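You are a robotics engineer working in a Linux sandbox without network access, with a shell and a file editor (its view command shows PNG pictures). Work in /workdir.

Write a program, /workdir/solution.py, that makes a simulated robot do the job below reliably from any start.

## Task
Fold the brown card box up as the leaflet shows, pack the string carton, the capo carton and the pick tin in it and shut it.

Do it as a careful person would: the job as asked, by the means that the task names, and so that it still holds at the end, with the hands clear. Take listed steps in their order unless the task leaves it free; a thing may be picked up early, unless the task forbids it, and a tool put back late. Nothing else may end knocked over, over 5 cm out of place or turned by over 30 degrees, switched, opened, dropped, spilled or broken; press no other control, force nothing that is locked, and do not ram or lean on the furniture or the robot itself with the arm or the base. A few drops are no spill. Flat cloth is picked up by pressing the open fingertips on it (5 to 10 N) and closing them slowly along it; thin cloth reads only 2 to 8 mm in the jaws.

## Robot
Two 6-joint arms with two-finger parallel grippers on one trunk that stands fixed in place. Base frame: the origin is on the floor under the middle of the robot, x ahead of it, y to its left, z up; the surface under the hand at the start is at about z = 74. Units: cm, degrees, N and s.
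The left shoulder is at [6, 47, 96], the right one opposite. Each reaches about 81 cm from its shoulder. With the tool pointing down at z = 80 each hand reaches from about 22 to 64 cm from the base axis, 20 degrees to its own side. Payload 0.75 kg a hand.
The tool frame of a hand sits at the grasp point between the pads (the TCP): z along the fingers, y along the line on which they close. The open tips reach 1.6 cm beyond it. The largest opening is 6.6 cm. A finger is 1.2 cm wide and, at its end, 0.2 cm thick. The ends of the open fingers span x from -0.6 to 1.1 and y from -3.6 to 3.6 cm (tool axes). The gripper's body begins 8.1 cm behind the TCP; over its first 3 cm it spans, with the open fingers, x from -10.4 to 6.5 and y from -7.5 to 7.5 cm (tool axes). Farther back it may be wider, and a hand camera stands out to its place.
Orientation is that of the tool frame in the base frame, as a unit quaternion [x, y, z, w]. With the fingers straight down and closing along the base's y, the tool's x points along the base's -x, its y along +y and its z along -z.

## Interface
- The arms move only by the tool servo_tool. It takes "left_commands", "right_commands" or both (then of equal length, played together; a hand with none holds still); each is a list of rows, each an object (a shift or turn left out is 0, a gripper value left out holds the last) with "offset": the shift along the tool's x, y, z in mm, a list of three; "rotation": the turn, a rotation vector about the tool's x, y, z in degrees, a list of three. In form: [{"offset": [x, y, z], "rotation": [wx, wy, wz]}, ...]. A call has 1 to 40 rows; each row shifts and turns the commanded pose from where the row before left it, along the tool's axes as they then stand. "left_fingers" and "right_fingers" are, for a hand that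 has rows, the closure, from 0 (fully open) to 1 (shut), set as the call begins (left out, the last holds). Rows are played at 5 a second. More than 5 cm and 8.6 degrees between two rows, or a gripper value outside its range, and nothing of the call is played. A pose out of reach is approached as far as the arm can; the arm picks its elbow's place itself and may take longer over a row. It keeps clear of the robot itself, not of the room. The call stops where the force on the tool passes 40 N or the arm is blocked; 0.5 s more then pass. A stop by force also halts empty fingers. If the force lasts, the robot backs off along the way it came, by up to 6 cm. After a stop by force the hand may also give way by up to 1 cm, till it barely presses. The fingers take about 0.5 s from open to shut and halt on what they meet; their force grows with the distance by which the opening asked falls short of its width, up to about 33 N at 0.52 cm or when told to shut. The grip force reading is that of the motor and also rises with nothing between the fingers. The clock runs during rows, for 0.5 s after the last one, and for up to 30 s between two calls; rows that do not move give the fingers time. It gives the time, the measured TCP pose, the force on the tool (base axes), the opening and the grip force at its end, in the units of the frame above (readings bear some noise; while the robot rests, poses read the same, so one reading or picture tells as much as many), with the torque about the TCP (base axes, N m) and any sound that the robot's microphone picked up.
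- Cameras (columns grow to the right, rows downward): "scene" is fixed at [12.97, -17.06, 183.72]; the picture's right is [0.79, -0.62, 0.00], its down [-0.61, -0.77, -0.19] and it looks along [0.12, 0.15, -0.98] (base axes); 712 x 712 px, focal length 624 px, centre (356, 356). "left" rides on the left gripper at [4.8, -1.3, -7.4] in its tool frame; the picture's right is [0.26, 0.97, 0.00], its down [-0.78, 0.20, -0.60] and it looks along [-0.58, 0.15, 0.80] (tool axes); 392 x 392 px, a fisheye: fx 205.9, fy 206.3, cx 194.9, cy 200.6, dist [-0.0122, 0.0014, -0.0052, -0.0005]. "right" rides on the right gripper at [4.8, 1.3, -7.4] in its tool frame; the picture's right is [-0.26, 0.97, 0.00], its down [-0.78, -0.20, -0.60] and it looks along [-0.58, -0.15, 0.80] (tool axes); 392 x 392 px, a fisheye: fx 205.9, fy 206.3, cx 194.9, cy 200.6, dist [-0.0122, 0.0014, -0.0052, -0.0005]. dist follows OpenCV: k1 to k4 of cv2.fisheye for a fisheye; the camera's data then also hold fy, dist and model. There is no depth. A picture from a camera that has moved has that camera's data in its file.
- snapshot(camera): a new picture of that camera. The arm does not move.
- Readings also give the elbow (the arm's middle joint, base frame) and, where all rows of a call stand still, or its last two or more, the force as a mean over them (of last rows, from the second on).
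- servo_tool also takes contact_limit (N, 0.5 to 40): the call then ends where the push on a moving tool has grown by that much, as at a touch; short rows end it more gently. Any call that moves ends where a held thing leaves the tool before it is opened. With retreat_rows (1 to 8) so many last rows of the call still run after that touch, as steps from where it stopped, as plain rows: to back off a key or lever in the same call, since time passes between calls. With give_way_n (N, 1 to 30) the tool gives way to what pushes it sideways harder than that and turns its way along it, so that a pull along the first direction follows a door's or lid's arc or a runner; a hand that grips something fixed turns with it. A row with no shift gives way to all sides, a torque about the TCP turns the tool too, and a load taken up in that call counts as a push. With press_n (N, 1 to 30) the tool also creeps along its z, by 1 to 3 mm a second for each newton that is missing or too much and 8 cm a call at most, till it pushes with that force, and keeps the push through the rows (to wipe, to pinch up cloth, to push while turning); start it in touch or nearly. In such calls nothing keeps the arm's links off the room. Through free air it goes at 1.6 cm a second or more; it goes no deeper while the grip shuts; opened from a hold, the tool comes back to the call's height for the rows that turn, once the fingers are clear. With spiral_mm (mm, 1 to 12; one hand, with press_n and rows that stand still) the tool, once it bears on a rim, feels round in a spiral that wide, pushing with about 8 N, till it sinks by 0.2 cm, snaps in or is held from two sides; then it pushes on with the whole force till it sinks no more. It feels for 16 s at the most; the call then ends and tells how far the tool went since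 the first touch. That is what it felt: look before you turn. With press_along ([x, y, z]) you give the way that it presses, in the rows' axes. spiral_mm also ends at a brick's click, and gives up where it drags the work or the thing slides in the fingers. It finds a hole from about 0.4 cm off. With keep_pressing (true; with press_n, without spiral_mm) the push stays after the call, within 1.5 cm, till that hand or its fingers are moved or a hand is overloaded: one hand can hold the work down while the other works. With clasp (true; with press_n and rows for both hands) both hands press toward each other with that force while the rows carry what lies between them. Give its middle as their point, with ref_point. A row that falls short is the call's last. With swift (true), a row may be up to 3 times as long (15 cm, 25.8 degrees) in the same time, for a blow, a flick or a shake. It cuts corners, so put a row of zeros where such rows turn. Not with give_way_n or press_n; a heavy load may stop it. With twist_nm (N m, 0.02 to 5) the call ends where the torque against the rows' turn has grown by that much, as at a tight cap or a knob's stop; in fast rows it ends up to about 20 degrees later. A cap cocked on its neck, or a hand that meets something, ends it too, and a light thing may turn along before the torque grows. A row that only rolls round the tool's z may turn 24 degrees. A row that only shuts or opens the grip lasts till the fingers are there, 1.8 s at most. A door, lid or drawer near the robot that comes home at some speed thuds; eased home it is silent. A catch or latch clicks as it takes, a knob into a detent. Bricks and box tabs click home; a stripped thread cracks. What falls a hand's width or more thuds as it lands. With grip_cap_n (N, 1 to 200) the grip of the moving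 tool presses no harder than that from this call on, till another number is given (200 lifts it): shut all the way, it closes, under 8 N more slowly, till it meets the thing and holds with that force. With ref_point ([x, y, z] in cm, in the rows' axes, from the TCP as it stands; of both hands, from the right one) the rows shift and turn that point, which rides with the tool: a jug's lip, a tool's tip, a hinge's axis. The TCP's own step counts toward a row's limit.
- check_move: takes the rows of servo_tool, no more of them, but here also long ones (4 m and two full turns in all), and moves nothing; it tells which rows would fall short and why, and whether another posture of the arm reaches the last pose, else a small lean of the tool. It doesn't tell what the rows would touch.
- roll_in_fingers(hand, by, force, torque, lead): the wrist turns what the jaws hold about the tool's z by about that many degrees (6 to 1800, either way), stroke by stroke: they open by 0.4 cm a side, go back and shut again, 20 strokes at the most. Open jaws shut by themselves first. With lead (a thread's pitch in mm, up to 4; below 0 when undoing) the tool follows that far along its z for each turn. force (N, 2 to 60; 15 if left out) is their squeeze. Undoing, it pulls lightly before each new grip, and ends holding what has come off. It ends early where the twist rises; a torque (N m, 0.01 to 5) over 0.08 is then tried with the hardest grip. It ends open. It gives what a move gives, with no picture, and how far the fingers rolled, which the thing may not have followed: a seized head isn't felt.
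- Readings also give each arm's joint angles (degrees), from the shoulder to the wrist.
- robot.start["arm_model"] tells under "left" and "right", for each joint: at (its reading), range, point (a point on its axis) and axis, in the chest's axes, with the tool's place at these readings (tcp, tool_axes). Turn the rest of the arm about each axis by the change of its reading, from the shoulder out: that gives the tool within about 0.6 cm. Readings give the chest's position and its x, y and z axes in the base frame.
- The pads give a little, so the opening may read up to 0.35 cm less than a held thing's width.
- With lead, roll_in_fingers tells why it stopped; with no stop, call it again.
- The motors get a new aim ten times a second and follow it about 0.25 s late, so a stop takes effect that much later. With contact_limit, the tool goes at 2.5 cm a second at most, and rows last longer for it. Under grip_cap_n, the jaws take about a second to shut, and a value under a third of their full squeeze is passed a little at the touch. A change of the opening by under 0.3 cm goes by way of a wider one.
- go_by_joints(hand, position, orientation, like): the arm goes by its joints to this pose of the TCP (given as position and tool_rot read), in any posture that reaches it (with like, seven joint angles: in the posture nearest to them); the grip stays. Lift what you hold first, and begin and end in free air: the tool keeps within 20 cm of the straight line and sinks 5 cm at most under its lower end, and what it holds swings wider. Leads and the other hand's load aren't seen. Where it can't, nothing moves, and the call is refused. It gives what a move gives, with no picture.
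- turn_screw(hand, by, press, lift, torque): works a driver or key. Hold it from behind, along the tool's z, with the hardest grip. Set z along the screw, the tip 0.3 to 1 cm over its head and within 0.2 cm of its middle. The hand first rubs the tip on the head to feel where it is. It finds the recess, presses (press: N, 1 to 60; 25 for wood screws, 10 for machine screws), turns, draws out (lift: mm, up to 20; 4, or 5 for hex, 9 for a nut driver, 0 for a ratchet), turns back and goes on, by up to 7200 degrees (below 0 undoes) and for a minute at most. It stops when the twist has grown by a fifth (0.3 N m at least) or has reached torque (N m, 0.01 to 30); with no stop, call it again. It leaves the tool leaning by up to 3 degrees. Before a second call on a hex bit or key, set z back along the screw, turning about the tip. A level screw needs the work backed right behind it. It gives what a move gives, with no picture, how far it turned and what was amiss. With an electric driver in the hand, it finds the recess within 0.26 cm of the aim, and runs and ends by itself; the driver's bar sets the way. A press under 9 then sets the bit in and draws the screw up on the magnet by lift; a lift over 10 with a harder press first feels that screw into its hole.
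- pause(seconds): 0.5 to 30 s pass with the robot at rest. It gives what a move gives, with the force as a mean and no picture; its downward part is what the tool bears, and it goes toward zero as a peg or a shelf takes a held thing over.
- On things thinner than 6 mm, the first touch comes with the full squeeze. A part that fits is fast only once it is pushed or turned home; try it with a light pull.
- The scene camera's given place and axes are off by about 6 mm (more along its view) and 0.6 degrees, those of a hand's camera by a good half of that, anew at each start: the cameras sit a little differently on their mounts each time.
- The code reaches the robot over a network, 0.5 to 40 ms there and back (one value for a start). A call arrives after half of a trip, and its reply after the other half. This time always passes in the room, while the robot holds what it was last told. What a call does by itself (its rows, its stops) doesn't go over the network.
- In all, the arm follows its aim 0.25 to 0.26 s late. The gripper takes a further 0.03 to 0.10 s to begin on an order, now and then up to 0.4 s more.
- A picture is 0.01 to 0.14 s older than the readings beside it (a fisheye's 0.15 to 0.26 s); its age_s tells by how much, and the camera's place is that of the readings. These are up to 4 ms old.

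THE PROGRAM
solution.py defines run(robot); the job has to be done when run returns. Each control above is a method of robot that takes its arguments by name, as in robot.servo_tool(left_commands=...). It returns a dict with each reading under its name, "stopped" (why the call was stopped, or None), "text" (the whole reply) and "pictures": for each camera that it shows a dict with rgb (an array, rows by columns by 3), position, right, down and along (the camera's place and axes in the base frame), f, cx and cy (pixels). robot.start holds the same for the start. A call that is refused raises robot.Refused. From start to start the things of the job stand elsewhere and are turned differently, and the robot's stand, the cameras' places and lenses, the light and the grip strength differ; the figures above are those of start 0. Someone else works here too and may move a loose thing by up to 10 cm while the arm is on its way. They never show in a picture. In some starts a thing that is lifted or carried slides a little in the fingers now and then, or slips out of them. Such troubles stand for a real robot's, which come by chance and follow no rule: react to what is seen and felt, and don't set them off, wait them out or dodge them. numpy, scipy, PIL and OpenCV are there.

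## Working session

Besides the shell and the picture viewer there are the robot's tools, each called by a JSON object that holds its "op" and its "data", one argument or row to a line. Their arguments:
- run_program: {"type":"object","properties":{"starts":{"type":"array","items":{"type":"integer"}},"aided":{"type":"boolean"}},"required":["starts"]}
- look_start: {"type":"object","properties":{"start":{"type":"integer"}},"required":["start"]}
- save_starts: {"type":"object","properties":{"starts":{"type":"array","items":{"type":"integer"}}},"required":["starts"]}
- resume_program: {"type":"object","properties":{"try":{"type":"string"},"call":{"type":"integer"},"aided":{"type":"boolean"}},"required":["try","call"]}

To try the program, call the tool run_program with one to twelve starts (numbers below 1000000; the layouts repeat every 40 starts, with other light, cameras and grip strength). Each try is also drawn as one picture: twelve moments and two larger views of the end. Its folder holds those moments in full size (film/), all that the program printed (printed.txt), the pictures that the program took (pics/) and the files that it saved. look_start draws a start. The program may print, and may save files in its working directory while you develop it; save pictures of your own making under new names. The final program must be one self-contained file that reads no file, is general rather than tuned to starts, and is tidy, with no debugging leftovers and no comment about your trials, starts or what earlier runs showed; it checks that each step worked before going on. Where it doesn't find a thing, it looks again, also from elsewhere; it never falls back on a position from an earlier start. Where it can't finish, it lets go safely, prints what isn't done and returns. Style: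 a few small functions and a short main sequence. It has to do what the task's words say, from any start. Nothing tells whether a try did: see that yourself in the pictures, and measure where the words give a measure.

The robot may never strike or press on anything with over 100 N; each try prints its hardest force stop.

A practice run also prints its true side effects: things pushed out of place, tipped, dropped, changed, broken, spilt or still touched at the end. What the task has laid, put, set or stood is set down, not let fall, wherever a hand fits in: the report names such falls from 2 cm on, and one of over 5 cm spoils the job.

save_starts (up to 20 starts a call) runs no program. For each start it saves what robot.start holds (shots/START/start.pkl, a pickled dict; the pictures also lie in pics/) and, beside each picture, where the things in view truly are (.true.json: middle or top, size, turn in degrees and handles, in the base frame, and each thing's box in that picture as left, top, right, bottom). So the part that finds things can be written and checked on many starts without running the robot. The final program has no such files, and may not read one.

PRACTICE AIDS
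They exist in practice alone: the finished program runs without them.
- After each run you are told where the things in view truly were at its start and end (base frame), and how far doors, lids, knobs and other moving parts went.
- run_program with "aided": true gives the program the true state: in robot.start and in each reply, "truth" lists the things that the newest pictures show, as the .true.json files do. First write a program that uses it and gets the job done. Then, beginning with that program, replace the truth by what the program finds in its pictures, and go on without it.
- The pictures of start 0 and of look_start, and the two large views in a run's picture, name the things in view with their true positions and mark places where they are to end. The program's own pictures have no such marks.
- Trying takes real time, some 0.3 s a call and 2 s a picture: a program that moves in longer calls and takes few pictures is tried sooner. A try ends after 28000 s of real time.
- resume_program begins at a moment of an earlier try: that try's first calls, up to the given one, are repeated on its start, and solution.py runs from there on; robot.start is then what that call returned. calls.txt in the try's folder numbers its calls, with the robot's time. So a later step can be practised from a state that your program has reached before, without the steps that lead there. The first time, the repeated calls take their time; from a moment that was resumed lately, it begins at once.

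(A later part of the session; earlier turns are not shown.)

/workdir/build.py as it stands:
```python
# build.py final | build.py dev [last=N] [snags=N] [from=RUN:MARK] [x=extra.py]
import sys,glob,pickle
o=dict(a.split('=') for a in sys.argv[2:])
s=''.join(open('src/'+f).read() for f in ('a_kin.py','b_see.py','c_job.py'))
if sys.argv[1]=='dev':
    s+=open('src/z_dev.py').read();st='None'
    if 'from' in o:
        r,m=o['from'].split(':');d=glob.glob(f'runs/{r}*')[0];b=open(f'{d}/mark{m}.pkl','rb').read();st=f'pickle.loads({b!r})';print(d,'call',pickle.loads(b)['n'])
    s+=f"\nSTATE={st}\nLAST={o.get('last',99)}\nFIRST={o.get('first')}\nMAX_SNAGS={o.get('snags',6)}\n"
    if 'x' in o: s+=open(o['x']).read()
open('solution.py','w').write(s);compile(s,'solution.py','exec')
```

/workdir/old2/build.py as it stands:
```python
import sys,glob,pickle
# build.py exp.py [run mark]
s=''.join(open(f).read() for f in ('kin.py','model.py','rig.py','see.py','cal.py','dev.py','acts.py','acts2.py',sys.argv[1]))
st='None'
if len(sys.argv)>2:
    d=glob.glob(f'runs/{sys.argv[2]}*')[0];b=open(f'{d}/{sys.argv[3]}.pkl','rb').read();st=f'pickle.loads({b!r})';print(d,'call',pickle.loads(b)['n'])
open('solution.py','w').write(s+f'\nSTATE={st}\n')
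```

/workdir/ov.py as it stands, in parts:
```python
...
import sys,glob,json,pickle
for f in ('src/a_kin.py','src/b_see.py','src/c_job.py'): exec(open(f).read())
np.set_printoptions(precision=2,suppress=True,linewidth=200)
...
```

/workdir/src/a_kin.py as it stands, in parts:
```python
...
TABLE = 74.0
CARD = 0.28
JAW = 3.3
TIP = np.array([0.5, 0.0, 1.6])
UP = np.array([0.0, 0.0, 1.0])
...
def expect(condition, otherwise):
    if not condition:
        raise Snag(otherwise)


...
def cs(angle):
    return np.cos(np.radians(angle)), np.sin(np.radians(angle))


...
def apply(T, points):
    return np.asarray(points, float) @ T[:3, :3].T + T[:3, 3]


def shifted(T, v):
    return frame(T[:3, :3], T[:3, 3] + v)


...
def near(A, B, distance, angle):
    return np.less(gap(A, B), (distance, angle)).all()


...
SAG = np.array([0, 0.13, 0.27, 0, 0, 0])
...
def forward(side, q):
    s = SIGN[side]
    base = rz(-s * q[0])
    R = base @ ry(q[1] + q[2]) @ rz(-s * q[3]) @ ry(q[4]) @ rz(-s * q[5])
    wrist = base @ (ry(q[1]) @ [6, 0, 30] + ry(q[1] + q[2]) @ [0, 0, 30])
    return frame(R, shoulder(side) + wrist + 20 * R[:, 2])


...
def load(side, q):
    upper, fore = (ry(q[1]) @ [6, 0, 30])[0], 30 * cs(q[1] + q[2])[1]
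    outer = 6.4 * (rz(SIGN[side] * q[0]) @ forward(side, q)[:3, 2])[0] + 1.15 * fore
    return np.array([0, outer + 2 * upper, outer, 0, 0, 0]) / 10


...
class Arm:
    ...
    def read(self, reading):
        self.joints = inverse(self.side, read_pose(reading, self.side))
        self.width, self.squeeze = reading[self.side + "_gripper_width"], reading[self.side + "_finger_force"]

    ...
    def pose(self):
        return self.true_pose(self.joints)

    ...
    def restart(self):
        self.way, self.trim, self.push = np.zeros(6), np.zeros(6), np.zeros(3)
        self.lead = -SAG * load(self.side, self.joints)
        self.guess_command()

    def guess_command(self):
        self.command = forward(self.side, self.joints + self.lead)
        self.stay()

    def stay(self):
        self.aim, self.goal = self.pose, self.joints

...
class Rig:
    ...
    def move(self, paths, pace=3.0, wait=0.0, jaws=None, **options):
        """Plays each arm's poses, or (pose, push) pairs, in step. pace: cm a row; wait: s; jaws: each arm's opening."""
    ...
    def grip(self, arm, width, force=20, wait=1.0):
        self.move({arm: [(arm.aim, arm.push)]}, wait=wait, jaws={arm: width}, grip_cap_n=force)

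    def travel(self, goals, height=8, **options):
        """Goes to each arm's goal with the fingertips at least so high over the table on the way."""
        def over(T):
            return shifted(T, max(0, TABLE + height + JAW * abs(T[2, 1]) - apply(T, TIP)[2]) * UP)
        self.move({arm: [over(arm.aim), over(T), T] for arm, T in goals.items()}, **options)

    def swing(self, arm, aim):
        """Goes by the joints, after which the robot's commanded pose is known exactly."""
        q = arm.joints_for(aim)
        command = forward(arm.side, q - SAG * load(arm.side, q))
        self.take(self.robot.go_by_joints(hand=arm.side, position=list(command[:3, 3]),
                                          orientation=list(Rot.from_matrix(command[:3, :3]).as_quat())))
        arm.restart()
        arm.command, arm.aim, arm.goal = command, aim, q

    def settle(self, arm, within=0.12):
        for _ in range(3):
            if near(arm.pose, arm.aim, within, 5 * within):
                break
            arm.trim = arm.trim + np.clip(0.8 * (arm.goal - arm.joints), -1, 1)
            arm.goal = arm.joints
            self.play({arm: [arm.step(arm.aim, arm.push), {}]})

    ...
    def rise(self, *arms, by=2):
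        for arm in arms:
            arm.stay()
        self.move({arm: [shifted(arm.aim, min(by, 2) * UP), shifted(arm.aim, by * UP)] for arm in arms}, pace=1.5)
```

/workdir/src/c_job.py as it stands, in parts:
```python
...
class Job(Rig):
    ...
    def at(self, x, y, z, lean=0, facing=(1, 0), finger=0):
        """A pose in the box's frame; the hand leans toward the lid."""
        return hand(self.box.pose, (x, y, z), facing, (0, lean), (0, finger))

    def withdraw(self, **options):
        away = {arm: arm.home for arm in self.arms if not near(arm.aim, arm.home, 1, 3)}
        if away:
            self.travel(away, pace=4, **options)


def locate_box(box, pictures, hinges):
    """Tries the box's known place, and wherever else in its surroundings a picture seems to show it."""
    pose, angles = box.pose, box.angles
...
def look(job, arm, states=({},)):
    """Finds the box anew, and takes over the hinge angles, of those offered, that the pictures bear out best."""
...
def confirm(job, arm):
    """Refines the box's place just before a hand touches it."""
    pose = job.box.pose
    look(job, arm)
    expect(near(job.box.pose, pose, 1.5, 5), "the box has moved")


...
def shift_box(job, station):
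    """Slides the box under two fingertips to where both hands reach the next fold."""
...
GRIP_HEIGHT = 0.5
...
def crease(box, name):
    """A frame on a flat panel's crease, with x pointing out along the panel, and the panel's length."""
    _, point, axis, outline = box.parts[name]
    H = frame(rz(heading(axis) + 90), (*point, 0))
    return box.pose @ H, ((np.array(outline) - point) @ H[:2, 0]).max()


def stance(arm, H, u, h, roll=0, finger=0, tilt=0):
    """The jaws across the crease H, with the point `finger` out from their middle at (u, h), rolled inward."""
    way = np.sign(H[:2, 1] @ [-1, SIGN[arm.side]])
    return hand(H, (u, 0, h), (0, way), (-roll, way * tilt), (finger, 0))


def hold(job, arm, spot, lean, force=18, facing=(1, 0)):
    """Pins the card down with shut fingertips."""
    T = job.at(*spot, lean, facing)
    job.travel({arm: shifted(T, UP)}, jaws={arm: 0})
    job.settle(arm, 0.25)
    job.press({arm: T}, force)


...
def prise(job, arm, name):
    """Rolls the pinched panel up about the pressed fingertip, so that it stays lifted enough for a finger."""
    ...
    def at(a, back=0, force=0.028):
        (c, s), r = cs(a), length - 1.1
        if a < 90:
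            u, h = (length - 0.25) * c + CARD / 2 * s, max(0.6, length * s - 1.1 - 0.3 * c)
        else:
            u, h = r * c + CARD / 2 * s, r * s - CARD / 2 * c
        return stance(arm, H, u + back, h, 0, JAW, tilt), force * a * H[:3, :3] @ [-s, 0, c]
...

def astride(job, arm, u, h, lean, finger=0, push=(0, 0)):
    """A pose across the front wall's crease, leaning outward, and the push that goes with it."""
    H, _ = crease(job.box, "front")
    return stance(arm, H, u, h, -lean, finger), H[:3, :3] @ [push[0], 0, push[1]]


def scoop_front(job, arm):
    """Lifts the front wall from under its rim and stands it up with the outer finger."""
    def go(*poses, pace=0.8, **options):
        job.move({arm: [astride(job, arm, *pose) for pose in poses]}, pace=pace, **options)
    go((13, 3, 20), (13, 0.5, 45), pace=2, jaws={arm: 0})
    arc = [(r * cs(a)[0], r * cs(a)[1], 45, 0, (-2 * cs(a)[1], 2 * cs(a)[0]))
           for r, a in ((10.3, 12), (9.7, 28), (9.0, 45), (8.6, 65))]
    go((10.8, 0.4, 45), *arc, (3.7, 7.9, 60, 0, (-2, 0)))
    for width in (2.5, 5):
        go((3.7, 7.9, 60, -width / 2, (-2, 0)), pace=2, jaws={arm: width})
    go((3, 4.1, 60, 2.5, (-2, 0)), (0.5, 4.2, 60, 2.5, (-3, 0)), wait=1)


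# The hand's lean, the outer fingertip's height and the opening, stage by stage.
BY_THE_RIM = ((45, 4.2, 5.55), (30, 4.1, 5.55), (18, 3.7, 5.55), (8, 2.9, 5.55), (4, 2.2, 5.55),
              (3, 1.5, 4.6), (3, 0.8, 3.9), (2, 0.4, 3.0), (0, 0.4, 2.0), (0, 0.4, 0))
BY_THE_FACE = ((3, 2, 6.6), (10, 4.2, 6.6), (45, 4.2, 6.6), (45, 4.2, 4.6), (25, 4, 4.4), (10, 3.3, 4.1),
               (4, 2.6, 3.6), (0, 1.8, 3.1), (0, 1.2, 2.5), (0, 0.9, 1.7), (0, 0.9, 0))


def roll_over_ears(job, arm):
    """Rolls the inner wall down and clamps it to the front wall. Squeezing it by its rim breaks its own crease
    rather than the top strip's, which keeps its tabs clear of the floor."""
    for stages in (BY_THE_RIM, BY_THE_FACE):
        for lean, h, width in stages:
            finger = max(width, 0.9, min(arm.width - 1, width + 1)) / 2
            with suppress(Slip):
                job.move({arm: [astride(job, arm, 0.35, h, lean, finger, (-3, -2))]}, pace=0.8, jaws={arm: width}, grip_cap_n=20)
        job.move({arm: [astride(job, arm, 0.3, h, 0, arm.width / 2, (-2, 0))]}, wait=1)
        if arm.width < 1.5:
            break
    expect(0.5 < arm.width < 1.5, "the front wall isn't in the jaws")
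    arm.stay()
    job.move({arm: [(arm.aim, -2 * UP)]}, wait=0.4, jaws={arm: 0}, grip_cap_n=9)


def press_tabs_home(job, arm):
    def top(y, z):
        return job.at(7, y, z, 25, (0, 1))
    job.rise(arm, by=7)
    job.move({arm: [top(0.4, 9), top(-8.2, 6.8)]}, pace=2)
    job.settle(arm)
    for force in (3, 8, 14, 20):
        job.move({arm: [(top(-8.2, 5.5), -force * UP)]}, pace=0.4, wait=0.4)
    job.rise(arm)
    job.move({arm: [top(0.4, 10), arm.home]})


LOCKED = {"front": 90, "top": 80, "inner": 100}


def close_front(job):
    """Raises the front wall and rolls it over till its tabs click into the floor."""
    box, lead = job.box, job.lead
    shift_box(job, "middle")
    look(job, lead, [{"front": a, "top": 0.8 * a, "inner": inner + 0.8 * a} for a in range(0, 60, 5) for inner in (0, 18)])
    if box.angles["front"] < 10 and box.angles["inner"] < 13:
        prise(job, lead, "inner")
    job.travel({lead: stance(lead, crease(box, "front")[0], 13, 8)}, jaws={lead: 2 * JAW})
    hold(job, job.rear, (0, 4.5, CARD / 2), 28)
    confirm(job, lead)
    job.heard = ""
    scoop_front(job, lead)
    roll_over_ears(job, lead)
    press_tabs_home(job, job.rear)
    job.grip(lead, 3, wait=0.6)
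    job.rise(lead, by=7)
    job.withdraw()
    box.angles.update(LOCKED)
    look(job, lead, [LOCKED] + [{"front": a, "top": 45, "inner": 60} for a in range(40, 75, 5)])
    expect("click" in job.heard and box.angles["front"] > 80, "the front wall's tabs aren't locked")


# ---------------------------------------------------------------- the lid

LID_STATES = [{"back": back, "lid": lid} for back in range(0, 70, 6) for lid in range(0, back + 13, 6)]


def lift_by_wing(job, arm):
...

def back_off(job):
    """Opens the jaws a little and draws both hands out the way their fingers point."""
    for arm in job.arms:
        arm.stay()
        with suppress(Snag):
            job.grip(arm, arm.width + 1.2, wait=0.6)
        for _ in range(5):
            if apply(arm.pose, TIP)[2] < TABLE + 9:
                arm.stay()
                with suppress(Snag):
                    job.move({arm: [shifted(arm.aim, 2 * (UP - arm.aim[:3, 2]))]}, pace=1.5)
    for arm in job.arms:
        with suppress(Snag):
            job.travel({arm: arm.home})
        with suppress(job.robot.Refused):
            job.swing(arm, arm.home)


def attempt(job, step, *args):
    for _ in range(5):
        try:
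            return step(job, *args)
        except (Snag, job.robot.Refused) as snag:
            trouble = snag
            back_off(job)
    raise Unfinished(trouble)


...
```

```bash
cd /workdir
python3 - <<'E'
s=open('src/c_job.py').read()
old=s[s.index("# The hand's lean, the outer fingertip's height"):s.index('def close_front')]
new='''# The hand's lean, the outer fingertip's height and the opening, stage by stage.
BY_THE_RIM = ((45, 4.2, 5.55), (30, 4.1, 5.55), (18, 3.7, 5.55), (8, 2.9, 5.55), (4, 2.3, 5.55),
              (3, 1.8, 4.6), (3, 1.2, 4.0), (3, 0.7, 3.6))
BY_THE_FACE = ((3, 2, 6.6), (10, 4.4, 6.6), (45, 4.4, 6.6), (45, 4.2, 4.6), (25, 4, 4.4), (10, 3.3, 4.1),
               (4, 2.6, 3.6), (0, 1.8, 3.1), (0, 1.3, 2.4), (0, 1.3, 1.6), (0, 1.3, 0))
LOCKED = {"front": 90, "top": 80, "inner": 100}


def roll_over_ears(job, arm):
    """Rolls the inner wall down and clamps it to the front wall. It is first squeezed by its rim, which breaks
    its own crease rather than the top strip's and so keeps its tabs clear of the floor."""
    for lean, h, width in BY_THE_RIM + BY_THE_FACE:
        finger = max(width, 0.9, min(arm.width - 0.5, width + 1)) / 2
        with suppress(Slip):
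            job.move({arm: [astride(job, arm, 0.35, h, lean, finger, (-3, -2))]}, pace=0.8, jaws={arm: width}, grip_cap_n=20)
    job.grip(arm, 0, 20)
    expect(0.5 < arm.width < 1.5, "the front wall isn't in the jaws")
    arm.stay()
    job.move({arm: [(arm.aim, -2 * UP)]}, wait=0.4, jaws={arm: 0}, grip_cap_n=7)
    job.box.angles.update(LOCKED)


def press_tabs_home(job, arm):
    """Presses on the inner edge of the clamped wall's top till the tabs are heard."""
    def top(y, z):
        return job.at(7, y, z, 25, (0, 1))
    job.heard = ""
    job.rise(arm, by=7)
    job.move({arm: [top(0.4, 9), top(-7, 7.2)]}, pace=2)
    for y in (-8.05, -7.8, -8.3):
        confirm(job, arm)
        job.move({arm: [top(y, 6.6)]})
        job.settle(arm)
        for force in (3, 10, 16, 22, 27):
            if "click" not in job.heard:
                job.move({arm: [(top(y, 5.5), -force * UP)]}, pace=0.4, wait=0.4)
        job.rise(arm, by=1.5)
        if "click" in job.heard:
            break
    job.move({arm: [top(0.4, 10), arm.home]})


'''
s=s.replace(old,new)
s=s.replace('''    job.heard = ""
    scoop_front(job, lead)''','''    scoop_front(job, lead)''')
s=s.replace('''    job.grip(lead, 3, wait=0.6)
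    job.rise(lead, by=7)
    job.withdraw()
    box.angles.update(LOCKED)
    look(job, lead, [LOCKED] + [{"front": a, "top": 45, "inner": 60} for a in range(40, 75, 5)])
''','''    job.grip(lead, 2 * JAW, wait=0.6)
    job.rise(lead, by=7)
    job.withdraw()
    look(job, lead, [LOCKED] + SPRUNG)
''')
s=s.replace('''    look(job, lead, [{"front": a, "top": 0.8 * a, "inner": inner + 0.8 * a} for a in range(0, 60, 5) for inner in (0, 18)])
''','''    look(job, lead, [{"front": a, "top": 0, "inner": inner} for a in range(0, 60, 6) for inner in (0, 18)] + SPRUNG)
''')
s=s.replace('''LOCKED = {"front": 90, "top": 80, "inner": 100}
''','''LOCKED = {"front": 90, "top": 80, "inner": 100}
SPRUNG = [{"front": a, "top": 40, "inner": inner} for a in range(40, 70, 5) for inner in (30, 45, 60)]
''')
s=s.replace('''            self.travel(away, pace=4, **options)
''','''            self.travel(away, pace=4, **options)
        for arm in self.arms:
            if arm.guessed:
                self.swing(arm, arm.home)
''')
old=s[s.index("def back_off(job):"):s.index("def attempt(")]
new='''def back_off(job):
    """Sets down what a hand carries, opens the jaws and draws both hands out the way their fingers point."""
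    for arm in job.arms:
        arm.stay()
        if arm.squeeze > 5 and any(abs(arm.width - item.width) < 0.6 for item in job.goods):
            with suppress(Snag):
                drop = apply(arm.pose, TIP)[2] - TABLE - GRIP_HEIGHT
                job.move({arm: [shifted(arm.aim, -max(0, drop) * UP)]}, pace=0.5, contact_limit=12)
        with suppress(Snag):
            job.grip(arm, 2 * JAW if arm.width > 0.1 else 0, wait=0.6)
        for _ in range(5):
            if apply(arm.pose, TIP)[2] < TABLE + 9:
                arm.stay()
                with suppress(Snag):
                    job.move({arm: [shifted(arm.aim, 2 * (UP - arm.aim[:3, 2]))]}, pace=1.5)
    for arm in job.arms:
        with suppress(Snag):
            job.travel({arm: arm.home})
        with suppress(job.robot.Refused):
            job.swing(arm, arm.home)


'''
s=s.replace(old,new)
open('src/c_job.py','w').write(s)
s=open('src/a_kin.py').read()
s=s.replace("        self.command = forward(self.side, self.joints + self.lead)\n","        self.command, self.guessed = forward(self.side, self.joints + self.lead), True\n")
s=s.replace("        arm.command, arm.aim, arm.goal = command, aim, q\n","        arm.command, arm.aim, arm.goal, arm.guessed = command, aim, q, False\n")
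open('src/a_kin.py','w').write(s)
E
python3 build.py dev snags=0 from=052_start32:5 first=4
```

```text
runs/052_start32 call 219
```

{"op": "resume_program", "data": {
  "try": "052_start32",
  "call": 219,
  "aided": true
}}

```text
start 32: the program ran to its end; ended at 603 s after 77 calls; force stops 0; side effects: order box is still touched; order box front is still touched; order box inner is still touched; picture: runs/061_start32/film.png
truly, at the start (base frame, cm): brown card box middle [35.5, 6.3, 74.1], turned 168.0 degrees; string carton middle [36.6, -40.9, 74.8], turned -72.0 degrees; brown card box inside top [35.5, 6.1, 74.3], turned 168.0 degrees; capo carton middle [50.9, -27.3, 74.8], turned -43.0 degrees; pick tin middle [30.6, 34.7, 74.8], turned -61.0 degrees; brown card box front wall middle [37.8, 17.4, 74.1], turned to -0.0 degrees (shut 90.0, open 0.0); brown card box right side middle [23.5, 8.8, 74.1], turned to 0.0 degrees (shut 90.0, open 0.0); brown card box wall top middle [38.4, 20.3, 74.1], turned to -0.0 degrees (shut 90.0, open 0.0); brown card box right front ear middle [25.8, 19.8, 74.1], turned to -0.0 degrees (shut 90.0, open 0.0); brown card box back wall middle [33.2, -4.8, 74.1], turned to -0.0 degrees (shut 90.0, open 0.0); brown card box left side middle [47.6, 3.8, 74.1], turned to 0.0 degrees (shut 90.0, open 0.0); brown card box inner wall middle [39.0, 23.2, 74.1], turned to -0.0 degrees (shut 90.0, open 0.0); brown card box lid middle [31.0, -15.4, 74.1], turned to 0.0 degrees (shut 90.0, open 0.0); brown card box left front ear middle [49.8, 14.8, 74.1], turned to -0.0 degrees (shut 90.0, open 0.0); brown card box right lid wing middle [19.9, -13.5, 74.1], turned to 0.0 degrees (shut 90.0, open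 0.0); brown card box right back ear middle [21.2, -2.3, 74.1], turned to 0.0 degrees (shut 90.0, open 0.0)
truly, at the end (base frame, cm): brown card box middle [38.5, 2.5, 74.1], turned 174.0 degrees; string carton middle [36.6, -40.9, 74.8], turned -72.0 degrees; brown card box inside top [38.5, 2.4, 74.3], turned 174.0 degrees; capo carton middle [51.5, -40.9, 74.8], turned 0.0 degrees; pick tin middle [30.6, 34.7, 74.8], turned -61.0 degrees; brown card box left front ear middle [46.0, 10.2, 76.7], turned to 89.5 degrees (shut 90.0, open 0.0); brown card box inner wall middle [39.2, 9.5, 78.1], turned to 110.1 degrees (shut 90.0, open 0.0); brown card box front wall middle [39.4, 11.3, 76.8], turned to 86.4 degrees (shut 90.0, open 0.0); brown card box back wall middle [37.4, -8.7, 74.1], turned to 0.0 degrees (shut 90.0, open 0.0); brown card box wall top middle [39.4, 11.3, 79.8], turned to 32.7 degrees (shut 90.0, open 0.0); brown card box left back ear middle [44.3, -6.5, 76.7], turned to 87.4 degrees (shut 90.0, open 0.0); brown card box right back ear middle [31.0, -5.1, 76.8], turned to 89.1 degrees (shut 90.0, open 0.0); brown card box left side middle [48.1, 1.6, 76.8], turned to 91.1 degrees (shut 90.0, open 0.0); brown card box right side middle [28.9, 3.5, 76.8], turned to 89.9 degrees (shut 90.0, open 0.0); brown card box right front ear middle [32.7, 11.5, 76.8], turned to 89.4 degrees (shut 90.0, open 0.0); brown card box lid middle [36.3, -19.5, 74.2], turned to -0.0 degrees (shut 90.0, open 0.0)
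truly, parts that move: brown card box front wall turns from 90 (shut) to 0 (open) degrees: -0 at the start, -0.5 to 90.6 on the way, 86.4 at the end; brown card box right side turns from 90 (shut) to 0 (open) degrees: 0 at the start, 0 to 89.9 on the way, 89.9 at the end; brown card box wall top turns from 90 (shut) to 0 (open) degrees: -0 at the start, -1 to 92.1 on the way, 32.7 at the end; brown card box right front ear turns from 90 (shut) to 0 (open) degrees: -0 at the start, -0 to 152.5 on the way, 89.4 at the end; brown card box back wall turns from 90 (shut) to 0 (open) degrees: -0 at the start, -0.1 to 0.2 on the way, 0 at the end; brown card box left side turns from 90 (shut) to 0 (open) degrees: 0 at the start, 0 to 91.1 on the way, 91.1 at the end; brown card box inner wall turns from 90 (shut) to 0 (open) degrees: -0 at the start, -0 to 110.1 on the way, 110.1 at the end; brown card box lid turns from 90 (shut) to 0 (open) degrees: 0 at the start, -0.2 to 0.1 on the way, -0 at the end
```

```bash
cd /workdir && ./B 1; ./L 061 6 | grep -v "settle\|pinch_rim\|press:\|prise\|resume\|stopped" | tail -n +17
```

```text
== runs/061_start32
DONE 4 fold_ears front call 240 t503 real32
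DONE 5 fold_ears back call 247 t514 real41
250 LOOK close_front:1103 n=435 moved[-0. -0.  0.] err[-0.45 -0.44 -0.88] front 0.0/0.0 top -0.1/-0.1 inner -0.1/0.1 cpu2.2 
  ! 282 stopped in row 1 (left hand): the held thing left the tool; the commanded pose is now the measured one
  SNAG 295 Snag("the front wall isn't in the jaws") ['close_front:1110', 'roll_over_ears:1073', 'expect:31']
UNFINISHED dev: too many snags
END front=86 ns=90 top=33 nfe=89 fs=91 inner=110 ffe=90 nbe=89 fbe=87
278 roll_over_ears:1071 L[-5.07 -8.9  3.22][-5.1 -3.34 4.05] e[-0.08 0.12 0.35] F[7 -9 5] w5.62/1  top=66 nfe=94 ffe=94
279 roll_over_ears:1071 L[-5.11 -8.9  2.67][-5.12 -3.28 3.12] e[-0.11 0.12 0.4] F[9 -9 5] w5.63/1  top=71 fs=87 inner=46
280 roll_over_ears:1071 L[-5.23 -8.84 2.22][-5.25 -4.27 2.44] e[-0.23 -0.11 0.4] F[9 -12  6] w4.58/5  top=73 nfe=93 inner=56
281 roll_over_ears:1071 L[-5.01 -8.92 1.13][-5.  -5.1  1.33] e[0.  -0.05 -0.07] F[-7 1 4] w3.83/2  front=88 top=90 nfe=90 fs=89 inner=55 ffe=90
283 roll_over_ears:1071 L[-4.93 -9.  0.86][-4.93 -5.4  1.06] e[0.01 0.  0.03] F[1 -1 0] w3.60/1  
284 roll_over_ears:1071 L[-4.68 -9.31 1.37][-4.7 -2.74 1.68] e[0.29 -0.31 -0.65] F[9 -10  1] w6.58/0  front=80 top=50 fs=86 inner=29
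285 roll_over_ears:1071 L[-4.55 -9.33 3.39][-4.55 -2.83 4.43] e[0.41 -0.31 -1.07] F[-11  7 -5] w6.58/0  front=83
286 roll_over_ears:1071 L[-4.7 -10.06  3.27][-4.67 -5.24 7.77] e[0.3 -0.94 -1.18] F[0 -5 0] w6.59/0  front=69 top=46 box(39.1,2.2,173,0)
287 roll_over_ears:1071 L[-4.92 -10.63  2.86][-4.9 -6.18 7.03] e[0.07 -1.34 -1.21] F[2 -6 2] w6.10/18  front=56 inner=44 box(39.2,2.1,172,0)
288 roll_over_ears:1071 L[-4.94 -10.14  3.13][-5.02 -4.84 5.51] e[-0.01 -0.92 -0.82] F[9 -9 1] w5.81/17  front=65 top=53 inner=49
289 roll_over_ears:1071 L[-4.96 -9.81 3.24][-5.03 -4.23 4.18] e[-0.01 -0.52 -0.04] F[9 -10  7] w5.65/18  front=72 top=58 inner=52
290 roll_over_ears:1071 L[-5.04 -9.59 3.05][-5.04 -4.01 3.47] e[-0.04 -0.1  0.5] F[8 -9 8] w5.60/17  front=76 fs=88 inner=56 ffe=94
291 roll_over_ears:1071 L[-5.03 -9.14 1.9][-5.01 -4.17 1.91] e[-0.02 0.29 0.1] F[8 -7 5] w4.97/18  front=81 top=54 fs=91 inner=74 ffe=92
292 roll_over_ears:1071 L[-4.92 -8.86 0.92][-4.91 -4.8  0.95] e[0.1  0.46 -0.36] F[-5 4 0] w4.06/18  front=85 top=37 inner=101 ffe=89 box(39.1,2.1,172,0)
293 roll_over_ears:1071 L[-4.67 -8.95 0.78][-4.67 -5.07 0.79] e[0.33 0.69 -0.51] F[-14 11 -3] w3.88/17  top=33 inner=107 box(39.0,2.2,173,0)
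294 roll_over_ears:1071 L[-4.09 -9.26 0.56][-4.08 -5.53 0.58] e[0.9  1.1 -0.73] F[-14 13 -3] w3.73/17  front=86 top=32 inner=110 box(38.6,2.5,174,0)
295 roll_over_ears:1072 L[-4.04 -9.28 0.53][-4.03 -5.59 0.55] e[0.95 1.06 -0.76] F[-11 12 -4] w3.69/17   box(38.5,2.5,174,0)
  SNAG 295 Snag("the front wall isn't in the jaws") ['close_front:1110', 'roll_over_ears:1073', 'expect:31']
UNFINISHED dev: too many snags
END front=86 ns=90 top=33 nfe=89 fs=91 inner=110 ffe=90 nbe=89 fbe=87
```

```bash
cd /workdir
python3 - <<'E'
s=open('src/c_job.py').read()
old=s[s.index("BY_THE_RIM = "):s.index('LOCKED = ')]
new='''BY_THE_RIM = ((45, 4.2, 5.6), (30, 4.1, 5.6), (18, 3.7, 5.6), (8, 2.8, 5.6), (3, 1.2, 5.6),
              (3, 1.3, 4.6), (3, 0.9, 4.0), (3, 0.5, 3.5))
BY_THE_FACE = ((3, 2, 6.6), (10, 4.3, 6.6), (60, 4.3, 6.6), (60, 4.2, 4.8), (25, 4, 4.4), (10, 3.3, 4.1),
               (4, 2.6, 3.6), (0, 1.8, 3.1), (0, 1.4, 2.4), (0, 1.4, 1.6), (0, 1.4, 0))
'''
s=s.replace(old,new)
open('src/c_job.py','w').write(s)
s=open('src/a_kin.py').read()
s=s.replace('''        self.way, self.trim, self.push = np.zeros(6), np.zeros(6), np.zeros(3)
        self.lead = -SAG * load(self.side, self.joints)
''','''        self.way, self.trim, self.lead, self.push = np.zeros(6), np.zeros(6), np.zeros(6), np.zeros(3)
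''')
open('src/a_kin.py','w').write(s)
E
python3 build.py dev snags=0 from=052_start32:5 first=4
```

```text
runs/052_start32 call 219
```

{"op": "resume_program", "data": {
  "try": "052_start32",
  "call": 219,
  "aided": true
}}

```text
start 32: the program ran to its end; ended at 687 s after 126 calls; force stops 0; side effects: none; picture: runs/062_start32/film.png
truly, at the start (base frame, cm): brown card box middle [35.5, 6.3, 74.1], turned 168.0 degrees; string carton middle [36.6, -40.9, 74.8], turned -72.0 degrees; brown card box inside top [35.5, 6.1, 74.3], turned 168.0 degrees; capo carton middle [50.9, -27.3, 74.8], turned -43.0 degrees; pick tin middle [30.6, 34.7, 74.8], turned -61.0 degrees; brown card box front wall middle [37.8, 17.4, 74.1], turned to -0.0 degrees (shut 90.0, open 0.0); brown card box right side middle [23.5, 8.8, 74.1], turned to 0.0 degrees (shut 90.0, open 0.0); brown card box wall top middle [38.4, 20.3, 74.1], turned to -0.0 degrees (shut 90.0, open 0.0); brown card box right front ear middle [25.8, 19.8, 74.1], turned to -0.0 degrees (shut 90.0, open 0.0); brown card box back wall middle [33.2, -4.8, 74.1], turned to -0.0 degrees (shut 90.0, open 0.0); brown card box left side middle [47.6, 3.8, 74.1], turned to 0.0 degrees (shut 90.0, open 0.0); brown card box inner wall middle [39.0, 23.2, 74.1], turned to -0.0 degrees (shut 90.0, open 0.0); brown card box lid middle [31.0, -15.4, 74.1], turned to 0.0 degrees (shut 90.0, open 0.0); brown card box left front ear middle [49.8, 14.8, 74.1], turned to -0.0 degrees (shut 90.0, open 0.0); brown card box right lid wing middle [19.9, -13.5, 74.1], turned to 0.0 degrees (shut 90.0, open 0.0); brown card box right back ear middle [21.2, -2.3, 74.1], turned to 0.0 degrees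 (shut 90.0, open 0.0)
truly, at the end (base frame, cm): brown card box middle [40.3, -0.9, 74.2], turned 171.0 degrees; string carton middle [36.6, -40.9, 74.8], turned -72.0 degrees; brown card box inside top [40.3, -1.1, 74.3], turned 171.0 degrees; capo carton middle [51.5, -40.9, 74.8], turned 0.0 degrees; pick tin middle [30.6, 34.7, 74.8], turned -61.0 degrees; brown card box lid middle [36.9, -22.8, 74.1], turned to 0.0 degrees (shut 90.0, open 0.0); brown card box inner wall middle [42.2, 11.6, 81.5], turned to 17.8 degrees (shut 90.0, open 0.0); brown card box right lid wing middle [25.7, -21.4, 74.2], turned to 1.0 degrees (shut 90.0, open 0.0); brown card box lid flap middle [35.3, -33.0, 74.2], turned to 0.1 degrees (shut 90.0, open 0.0); brown card box wall top middle [42.1, 11.1, 78.6], turned to 12.9 degrees (shut 90.0, open 0.0); brown card box right back ear middle [31.5, -8.0, 77.5], turned to 88.9 degrees (shut 90.0, open 0.0); brown card box right front ear middle [34.0, 8.5, 77.5], turned to 89.3 degrees (shut 90.0, open 0.0); brown card box back wall middle [38.6, -12.1, 74.2], turned to -0.0 degrees (shut 90.0, open 0.0); brown card box left lid wing middle [48.0, -24.8, 74.2], turned to 0.8 degrees (shut 90.0, open 0.0); brown card box front wall middle [41.8, 9.3, 76.2], turned to 50.9 degrees (shut 90.0, open 0.0); brown card box left back ear middle [45.8, -10.3, 77.0], turned to 87.2 degrees (shut 90.0, open 0.0)
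truly, parts that move: brown card box front wall turns from 90 (shut) to 0 (open) degrees: -0 at the start, -0.5 to 90.6 on the way, 50.9 at the end; brown card box right side turns from 90 (shut) to 0 (open) degrees: 0 at the start, 0 to 91.1 on the way, 73 at the end; brown card box wall top turns from 90 (shut) to 0 (open) degrees: -0 at the start, -4.2 to 69.9 on the way, 12.9 at the end; brown card box right front ear turns from 90 (shut) to 0 (open) degrees: -0 at the start, -0 to 152.4 on the way, 89.3 at the end; brown card box back wall turns from 90 (shut) to 0 (open) degrees: -0 at the start, -1.9 to 1.6 on the way, -0 at the end; brown card box left side turns from 90 (shut) to 0 (open) degrees: 0 at the start, 0 to 86.7 on the way, 85.5 at the end; brown card box inner wall turns from 90 (shut) to 0 (open) degrees: -0 at the start, -0.2 to 40.8 on the way, 17.8 at the end; brown card box lid turns from 90 (shut) to 0 (open) degrees: 0 at the start, -0.5 to 0.1 on the way, 0 at the end
```

```bash
cd /workdir && ./B 1; ./L 062 6 | grep -v "settle\|pinch_rim\|press:\|prise\|resume\|stopped" | tail -n +15
```

```text
== runs/062_start32
DONE 4 fold_ears front call 241 t504 real34
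DONE 5 fold_ears back call 249 t516 real44
252 LOOK close_front:1102 n=439 moved[ 0.01  0.   -0.01] err[-0.43 -0.41 -0.  ] front -0.0/-0.0 top -0.1/-0.1 inner -0.1/0.1 cpu3.4 
  ! 289 stopped in row 9 (left hand): the held thing left the tool; the commanded pose is now the measured one
344 LOOK close_front:1114 n=315 moved[ 0.52 -2.35 -2.66] err[-0.46 -0.44 -0.21] front 49.3/50.9 top 40.0/12.9 inner 20.7/17.8 cpu5.4 
  SNAG 344 Snag("the front wall's tabs aren't locked") ['close_front:1115', 'expect:31']
UNFINISHED dev: too many snags
END front=51 ns=73 top=13 nfe=89 fs=86 inner=18 ffe=89 nw=1 nbe=89 fw=1 fbe=87
278 roll_over_ears:1070 L[-5.38 -8.94 4.11][-5.38 -4.16 6.9] e[-0.37 0.02 0.01] F[7 -8 5] w5.54/0  top=37 inner=40
279 roll_over_ears:1070 L[-5.32 -8.91 3.76][-5.31 -3.62 5.52] e[-0.31 0.06 0.07] F[9 -8 5] w5.58/0  top=53
280 roll_over_ears:1070 L[-5.34 -8.89 3.][-5.33 -3.34 3.8] e[-0.34 0.11 0.21] F[8 -10  6] w5.61/1  top=70 nfe=94 ffe=95
281 roll_over_ears:1070 L[-5.19 -9.25 1.05][-5.19 -3.6  1.33] e[-0.2 -0.22 -0.16] F[7 -9 3] w5.66/2  front=81 top=34 nfe=90 inner=21 ffe=89
282 roll_over_ears:1070 L[-5.19 -9.06 0.96][-5.19 -4.36 1.18] e[-0.19 -0.28 -0.37] F[-11  5 -4] w4.70/2  front=84
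283 roll_over_ears:1070 L[-5.21 -9.19 0.68][-5.19 -5.09 0.87] e[-0.21 -0.23 -0.24] F[-11  4 -2] w4.10/2  front=80
284 roll_over_ears:1070 L[-5.21 -9.11 0.25][-5.22 -5.31 0.47] e[-0.21 -0.02 -0.23] F[-10  6 -2] w3.80/1  top=37 inner=23
285 roll_over_ears:1070 L[-4.69 -9.24 0.99][-4.69 -2.64 1.28] e[0.29 -0.23 -1.05] F[12 -11  1] w6.61/0  top=34 inner=22
286 roll_over_ears:1070 L[-4.74 -9.13 3.37][-4.71 -2.61 4.46] e[0.25 -0.11 -0.96] F[-12  7 -6] w6.61/0  front=87
287 roll_over_ears:1070 L[-5.27 -10.3  3.05][-5.22 -6.82 8.69] e[-0.25 -1.18 -1.25] F[2 -9 4] w6.63/0  front=63 top=26 box(39.6,1.7,172,0)
288 roll_over_ears:1070 L[-5.32 -10.34  2.99][-5.31 -6.93 8.63] e[-0.32 -1.07 -0.87] F[2 -9 4] w6.59/20  front=62 box(39.6,1.7,171,0)
290 roll_over_ears:1070 L[-5.71 -9.8  3.44][-5.77 -6.08 5.8] e[-0.14 -0.08 0.] F[-4 1 -1] w4.41/0  
291 roll_over_ears:1070 L[-5.43 -8.45 4.23][-5.44 -4.39 5.] e[-0.4  0.54 0.97] F[8 -11  2] w4.14/1  front=87 box(39.6,1.3,170,0)
292 roll_over_ears:1070 L[-5.43 -8.35 3.76][-5.43 -4.99 4.04] e[-0.39 0.5  1.18] F[9 -11  3] w3.37/2  top=21
293 roll_over_ears:1070 L[-5.43 -8.39 2.92][-5.44 -5.22 2.96] e[-0.4  0.63 1.15] F[8 -10  2] w3.17/1  top=23
294 roll_over_ears:1070 L[-5.5 -8.48 2.43][-5.5 -5.94 2.46] e[-0.46 0.44 1.06] F[1 -4 3] w2.54/5  front=84 top=22 inner=17
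295 roll_over_ears:1070 L[-5.54 -8.34 2.41][-5.54 -6.69 2.42] e[-0.5  0.46 1.03] F[-11  4 -4] w1.65/2  front=87 top=14 inner=11 box(39.6,1.2,170,0)
296 roll_over_ears:1070 L[-5.51 -7.82 2.44] e[-0.47 0.66 1.06] F[-14  8  0] w0.55/21  front=90 top=2 inner=7
297 roll_over_ears:1071 L[-5.48 -7.83 2.44] e[-0.44 0.65 1.06] F[-12  6  0] w0.55/20   box(39.5,1.2,170,0)
298 roll_over_ears:1074 L[-5.48 -7.83 2.47] e[-0.  0.  0.03] F[-1 0 -1] w0.59/8  
299 rise:323 R[-0.1  3.72 8.16] e[-0.4 -0.55 0.96] F[-1 0 -4] w0.00/16   box(39.8,0.7,172,1)
300 press_tabs_home:1084 R[6.59 -7.35 8.51] e[-0.37 -0.32 1.31] F[4 11 1] w0.00/16  top=0 back=-1 inner=8 box(39.7,1.0,169,2)
302 LOOK press_tabs_home:1086 n=238 moved[ 0.38 -0.62 -2.84] err[-0.48 -0.24  0.62] cpu3.1 
303 press_tabs_home:1087 R[6.89 -8.51 7.78] e[-0.1 -0.43 1.18] F[4 10 2] w0.00/16  top=-2 box(39.5,1.4,166,3)
307 press_tabs_home:1091 R[7.09 -7.76 4.88] e[0.09 0.27 -0.62] F[1 1 3] w0.00/16  top=0 box(39.9,1.1,169,3)
308 press_tabs_home:1091 R[7.3 -7.09 2.97] e[0.28 0.88 -2.53] F[1 3 3] w0.00/15   box(40.2,0.8,171,3)
309 press_tabs_home:1091 R[7.46 -6.56 1.89] e[0.44 1.37 -3.6] F[0 2 2] w0.00/15   box(40.3,0.7,172,3)
310 press_tabs_home:1091 R[7.72 -5.75 0.42] e[0.67 2.13 -5.07] F[1 1 4] w0.00/15  ns=81
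311 press_tabs_home:1091 R[7.73 -5.76 0.34] e[0.69 2.13 -5.14] F[2 8 8] w0.00/15  back=1
312 rise:323 R[7.88 -5.53 1.51] e[0.14 0.2 -0.33] F[-3 -3 -4] w0.00/16   box(40.2,0.5,172,4)
314 LOOK press_tabs_home:1086 n=155 moved[-0.01  0.    3.74] err[-1.    0.27  1.36] cpu2.8 
315 press_tabs_home:1087 R[7.24 -7.8  6.62] e[0.24 -0.01 0.02] F[-5 -12 -4] w0.00/15  top=-2 back=-1 box(39.9,0.7,170,2)
319 press_tabs_home:1091 R[6.9 -7.49 4.95] e[-0.09 0.29 -0.55] F[0 -1 3] w0.00/16  top=0 box(40.2,0.7,171,4)
320 press_tabs_home:1091 R[7.25 -6.76 3.15] e[0.23 0.97 -2.35] F[1 2 3] w0.00/16   box(40.3,0.6,171,4)
321 press_tabs_home:1091 R[7.48 -6.11 1.86] e[0.44 1.56 -3.62] F[2 4 3] w0.00/15   box(40.3,0.6,172,4)
322 press_tabs_home:1091 R[7.66 -5.61 0.55] e[0.6  2.04 -4.94] F[1 -1 2] w0.00/15  
323 press_tabs_home:1091 R[7.64 -5.56 0.34] e[0.59 2.08 -5.15] F[3 5 9] w0.00/16  front=89 ns=80 back=1 box(40.4,0.6,172,4)
324 rise:323 R[7.48 -5.3  1.49] e[-0.16 0.24 -0.35] F[-1 -6 -5] w0.00/15  back=0 box(40.4,0.5,172,4)
326 LOOK press_tabs_home:1086 n=170 moved[0.13 0.24 0.08] err[-1.07  0.51  1.44] cpu3.3 
327 press_tabs_home:1087 R[6.35 -8.16 6.27] e[-0.64 0.13 -0.32] F[-3 -4 -5] w0.00/15  top=-2 back=-2 box(39.6,1.2,167,1)
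331 press_tabs_home:1091 R[7.4 -8.32 5.24] e[0.4 -0.02 -0.26] F[-2 -2 7] w0.00/16  top=-2 box(39.8,1.1,167,5)
332 press_tabs_home:1091 R[7.87 -7.93 4.41] e[0.87 0.34 -1.09] F[0 -1 6] w0.00/16  ns=81 top=0 inner=12 box(39.9,1.1,168,5)
333 press_tabs_home:1091 R[8.41 -6.55 1.61] e[1.37 1.61 -3.88] F[3 9 2] w0.00/15  ns=77 box(40.4,0.6,172,5)
334 press_tabs_home:1091 R[8.47 -6.15 0.46] e[1.43 1.98 -5.03] F[0 4 3] w0.00/16  ns=72 back=0
335 press_tabs_home:1091 R[8.42 -6.12 0.29] e[1.36 2.01 -5.2] F[3 10 11] w0.00/15  back=2
336 rise:323 R[8.67 -5.8  1.52] e[0.26 0.31 -0.27] F[-3 -6 -4] w0.00/16  back=0 box(40.3,0.2,173,5)
337 press_tabs_home:1095 R[6.46 28.79 23.7] e[0.39 -0.09 -0.16] F[-3 -5 0] w0.00/16  
338 close_front:1111 L[-5.45 -10.61  3.74][-5.31 -4.01 3.96] e[-0.26 0.7  1.42] F[-3 3 -2] w6.61/0  front=52 ns=73 top=9 inner=16 box(40.1,-0.7,172,0)
339 rise:323 L[-5.83 -10.25 11.9][-5.7 -3.65 12.23] e[-0.35 0.33 1.22] F[0 1 -4] w6.61/0  front=51 top=13 inner=18 box(40.3,-0.9,171,0)
340 withdraw:604 L[12.72 -27.61 24.41][12.  -21.04 24.56] e[0.16 0.4 0.63] F[-5 4 0] w6.61/0  
344 LOOK close_front:1114 n=315 moved[ 0.52 -2.35 -2.66] err[-0.46 -0.44 -0.21] front 49.3/50.9 top 40.0/12.9 inner 20.7/17.8 cpu5.4 
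  SNAG 344 Snag("the front wall's tabs aren't locked") ['close_front:1115', 'expect:31']
UNFINISHED dev: too many snags
END front=51 ns=73 top=13 nfe=89 fs=86 inner=18 ffe=89 nw=1 nbe=89 fw=1 fbe=87
```

```bash
cd /workdir
python3 - <<'E'
s=open('src/a_kin.py').read()
s=s.replace('''        self.way, self.trim, self.lead, self.push = np.zeros(6), np.zeros(6), np.zeros(6), np.zeros(3)
''','''        self.way, self.trim, self.push = np.zeros(6), np.zeros(6), np.zeros(3)
        self.lead = -SAG * load(self.side, self.joints)
''')
open('src/a_kin.py','w').write(s)
s=open('src/c_job.py').read()
old=s[s.index("def astride("):s.index('def press_tabs_home')]
new='''def astride(job, arm, u, h, lean, finger=0, push=(0, 0)):
    """A pose across the front wall's crease, leaning outward, and the push that goes with it."""
    H, _ = crease(job.box, "front")
    return stance(arm, H, u, h, -lean, finger), H[:3, :3] @ [push[0], 0, push[1]]


def on_arc(job, arm, radius, angle, lean, finger=0, force=2):
    c, s = cs(angle)
    return astride(job, arm, radius * c, radius * s, lean, finger, (-force * s, force * c))


def scoop_front(job, arm):
    """Lifts the front wall from under its rim, so far that it stays slanting."""
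    job.travel({arm: astride(job, arm, 13, 0.5, 45)[0]}, jaws={arm: 0})
    arc = ((10.8, 2), (10.3, 12), (9.7, 28), (9, 45), (8.6, 65), (8.4, 85))
    job.move({arm: [on_arc(job, arm, *point, 45) for point in arc]}, pace=0.8, wait=1)
    job.move({arm: [on_arc(job, arm, *point, 45, force=0) for point in ((8.6, 60), (9, 35), (14, 25), (15, 50))]}, pace=2)


def crease_inner_wall(job, arm):
    """Grips the inner wall and bends its own crease. Else the top strip would take the bend and the tabs hit the floor."""
    def at(front, slope, along=2.4, force=0):
        (c, s), way = cs(front), np.array(cs(slope))
        T, push = astride(job, arm, *(5.97 * np.array([c, s]) + along * way), 90 - slope, 0, (force * s, -force * c))
        return shifted(T, 5 * job.box.pose[:3, 0]), push
    front, slope = job.box.angles["front"], sum(job.box.angles[name] for name in LOCKED)
    job.move({arm: [at(front, slope, 8)]}, jaws={arm: 2 * JAW})
    job.move({arm: [at(front, slope)]}, pace=1.5)
    job.settle(arm, 0.25)
    job.grip(arm, 0, 28)
    expect(0.04 < arm.width < 0.6, "the inner wall isn't in the jaws")
    job.move({arm: [at(*point, force=3.5) for point in np.linspace((front - 5, slope + 10), (6, 128), 8)]}, pace=1.2, wait=3)
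    job.move({arm: [at(20, 105), at(35, 105)]}, pace=1.5)
    job.grip(arm, 3, wait=0.4)
    job.move({arm: [at(35, 105, 7), astride(job, arm, 11, 10, 30)]})
    job.box.angles.update(front=35, top=5, inner=66)


# The hand's lean, the outer fingertip's height and the opening, stage by stage.
ROLL = ((40, 4.2, 4.8), (25, 4, 4.5), (10, 3.3, 4.1), (4, 2.6, 3.6), (0, 1.8, 3.1), (0, 1.5, 2.4), (0, 1.5, 1.6), (0, 1.5, 0))
LOCKED = {"front": 90, "top": 80, "inner": 100}
SLANTING = [{"front": a, "top": top, "inner": inner}
            for a in range(0, 66, 6) for top, inner in ((0, 0), (0, 18), (5, 66), (40, 66))]


def roll_over_ears(job, arm):
    """Stands the front wall up with the outer finger, rolls the inner wall down with the other and clamps the two."""
    arc = [on_arc(job, arm, 4.2, a, 60, 2.5) for a in np.linspace(job.box.angles["front"] - 10, 84, 6)]
    job.move({arm: [shifted(arc[0][0], -6 * job.box.pose[:3, 1])]}, jaws={arm: 5})
    job.move({arm: arc}, pace=0.8, wait=0.6)
    for lean, h, width in ROLL:
        with suppress(Slip):
            job.move({arm: [astride(job, arm, 0.35, h, lean, max(width, 0.9) / 2, (-3, -2))]},
                     pace=0.8, jaws={arm: width}, grip_cap_n=20)
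    job.grip(arm, 0, 20)
    job.box.angles.update(LOCKED)
    expect(0.7 < arm.width < 1.5, "the front wall isn't in the jaws")
    arm.stay()
    job.move({arm: [(arm.aim, -2 * UP)]}, wait=0.4, jaws={arm: 0}, grip_cap_n=7)


'''
s=s.replace(old,new)
old=s[s.index("def close_front("):s.index('# ---------------------------------------------------------------- the lid')]
new='''def close_front(job):
    """Raises the front wall and rolls it over till its tabs click into the floor."""
    box, lead = job.box, job.lead
    shift_box(job, "middle")
    look(job, lead, SLANTING)
    if box.angles["front"] < 8 and box.angles["inner"] < 12:
        prise(job, lead, "inner")
    job.travel({lead: astride(job, lead, 13, 9, 0)[0]}, jaws={lead: 2 * JAW})
    hold(job, job.rear, (0, 4.5, CARD / 2), 34)
    confirm(job, lead)
    if box.angles["front"] < 22:
        scoop_front(job, lead)
        job.grip(lead, 2 * JAW, wait=0.4)
        look(job, lead, SLANTING)
        expect(box.angles["front"] > 22, "the front wall doesn't stay lifted")
    if box.angles["inner"] < 45:
        crease_inner_wall(job, lead)
    roll_over_ears(job, lead)
    press_tabs_home(job, job.rear)
    job.grip(lead, 2 * JAW, wait=0.6)
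    job.rise(lead, by=7)
    job.withdraw()
    look(job, lead, [LOCKED] + SLANTING)
    expect("click" in job.heard and box.angles["front"] > 80, "the front wall's tabs aren't locked")


'''
s=s.replace(old,new)
s=s.replace('''            if "click" not in job.heard:
                job.move({arm: [(top(y, 5.5), -force * UP)]}, pace=0.4, wait=0.4)
''','''            job.move({arm: [(top(y, 5.5), -force * UP)]}, pace=0.4, wait=0.4)
            if "click" in job.heard or not near(arm.pose, arm.aim, 1.2, 10):
                break
''')
open('src/c_job.py','w').write(s)
E
python3 build.py dev snags=0 from=052_start32:5 first=4
```

```text
runs/052_start32 call 219
```

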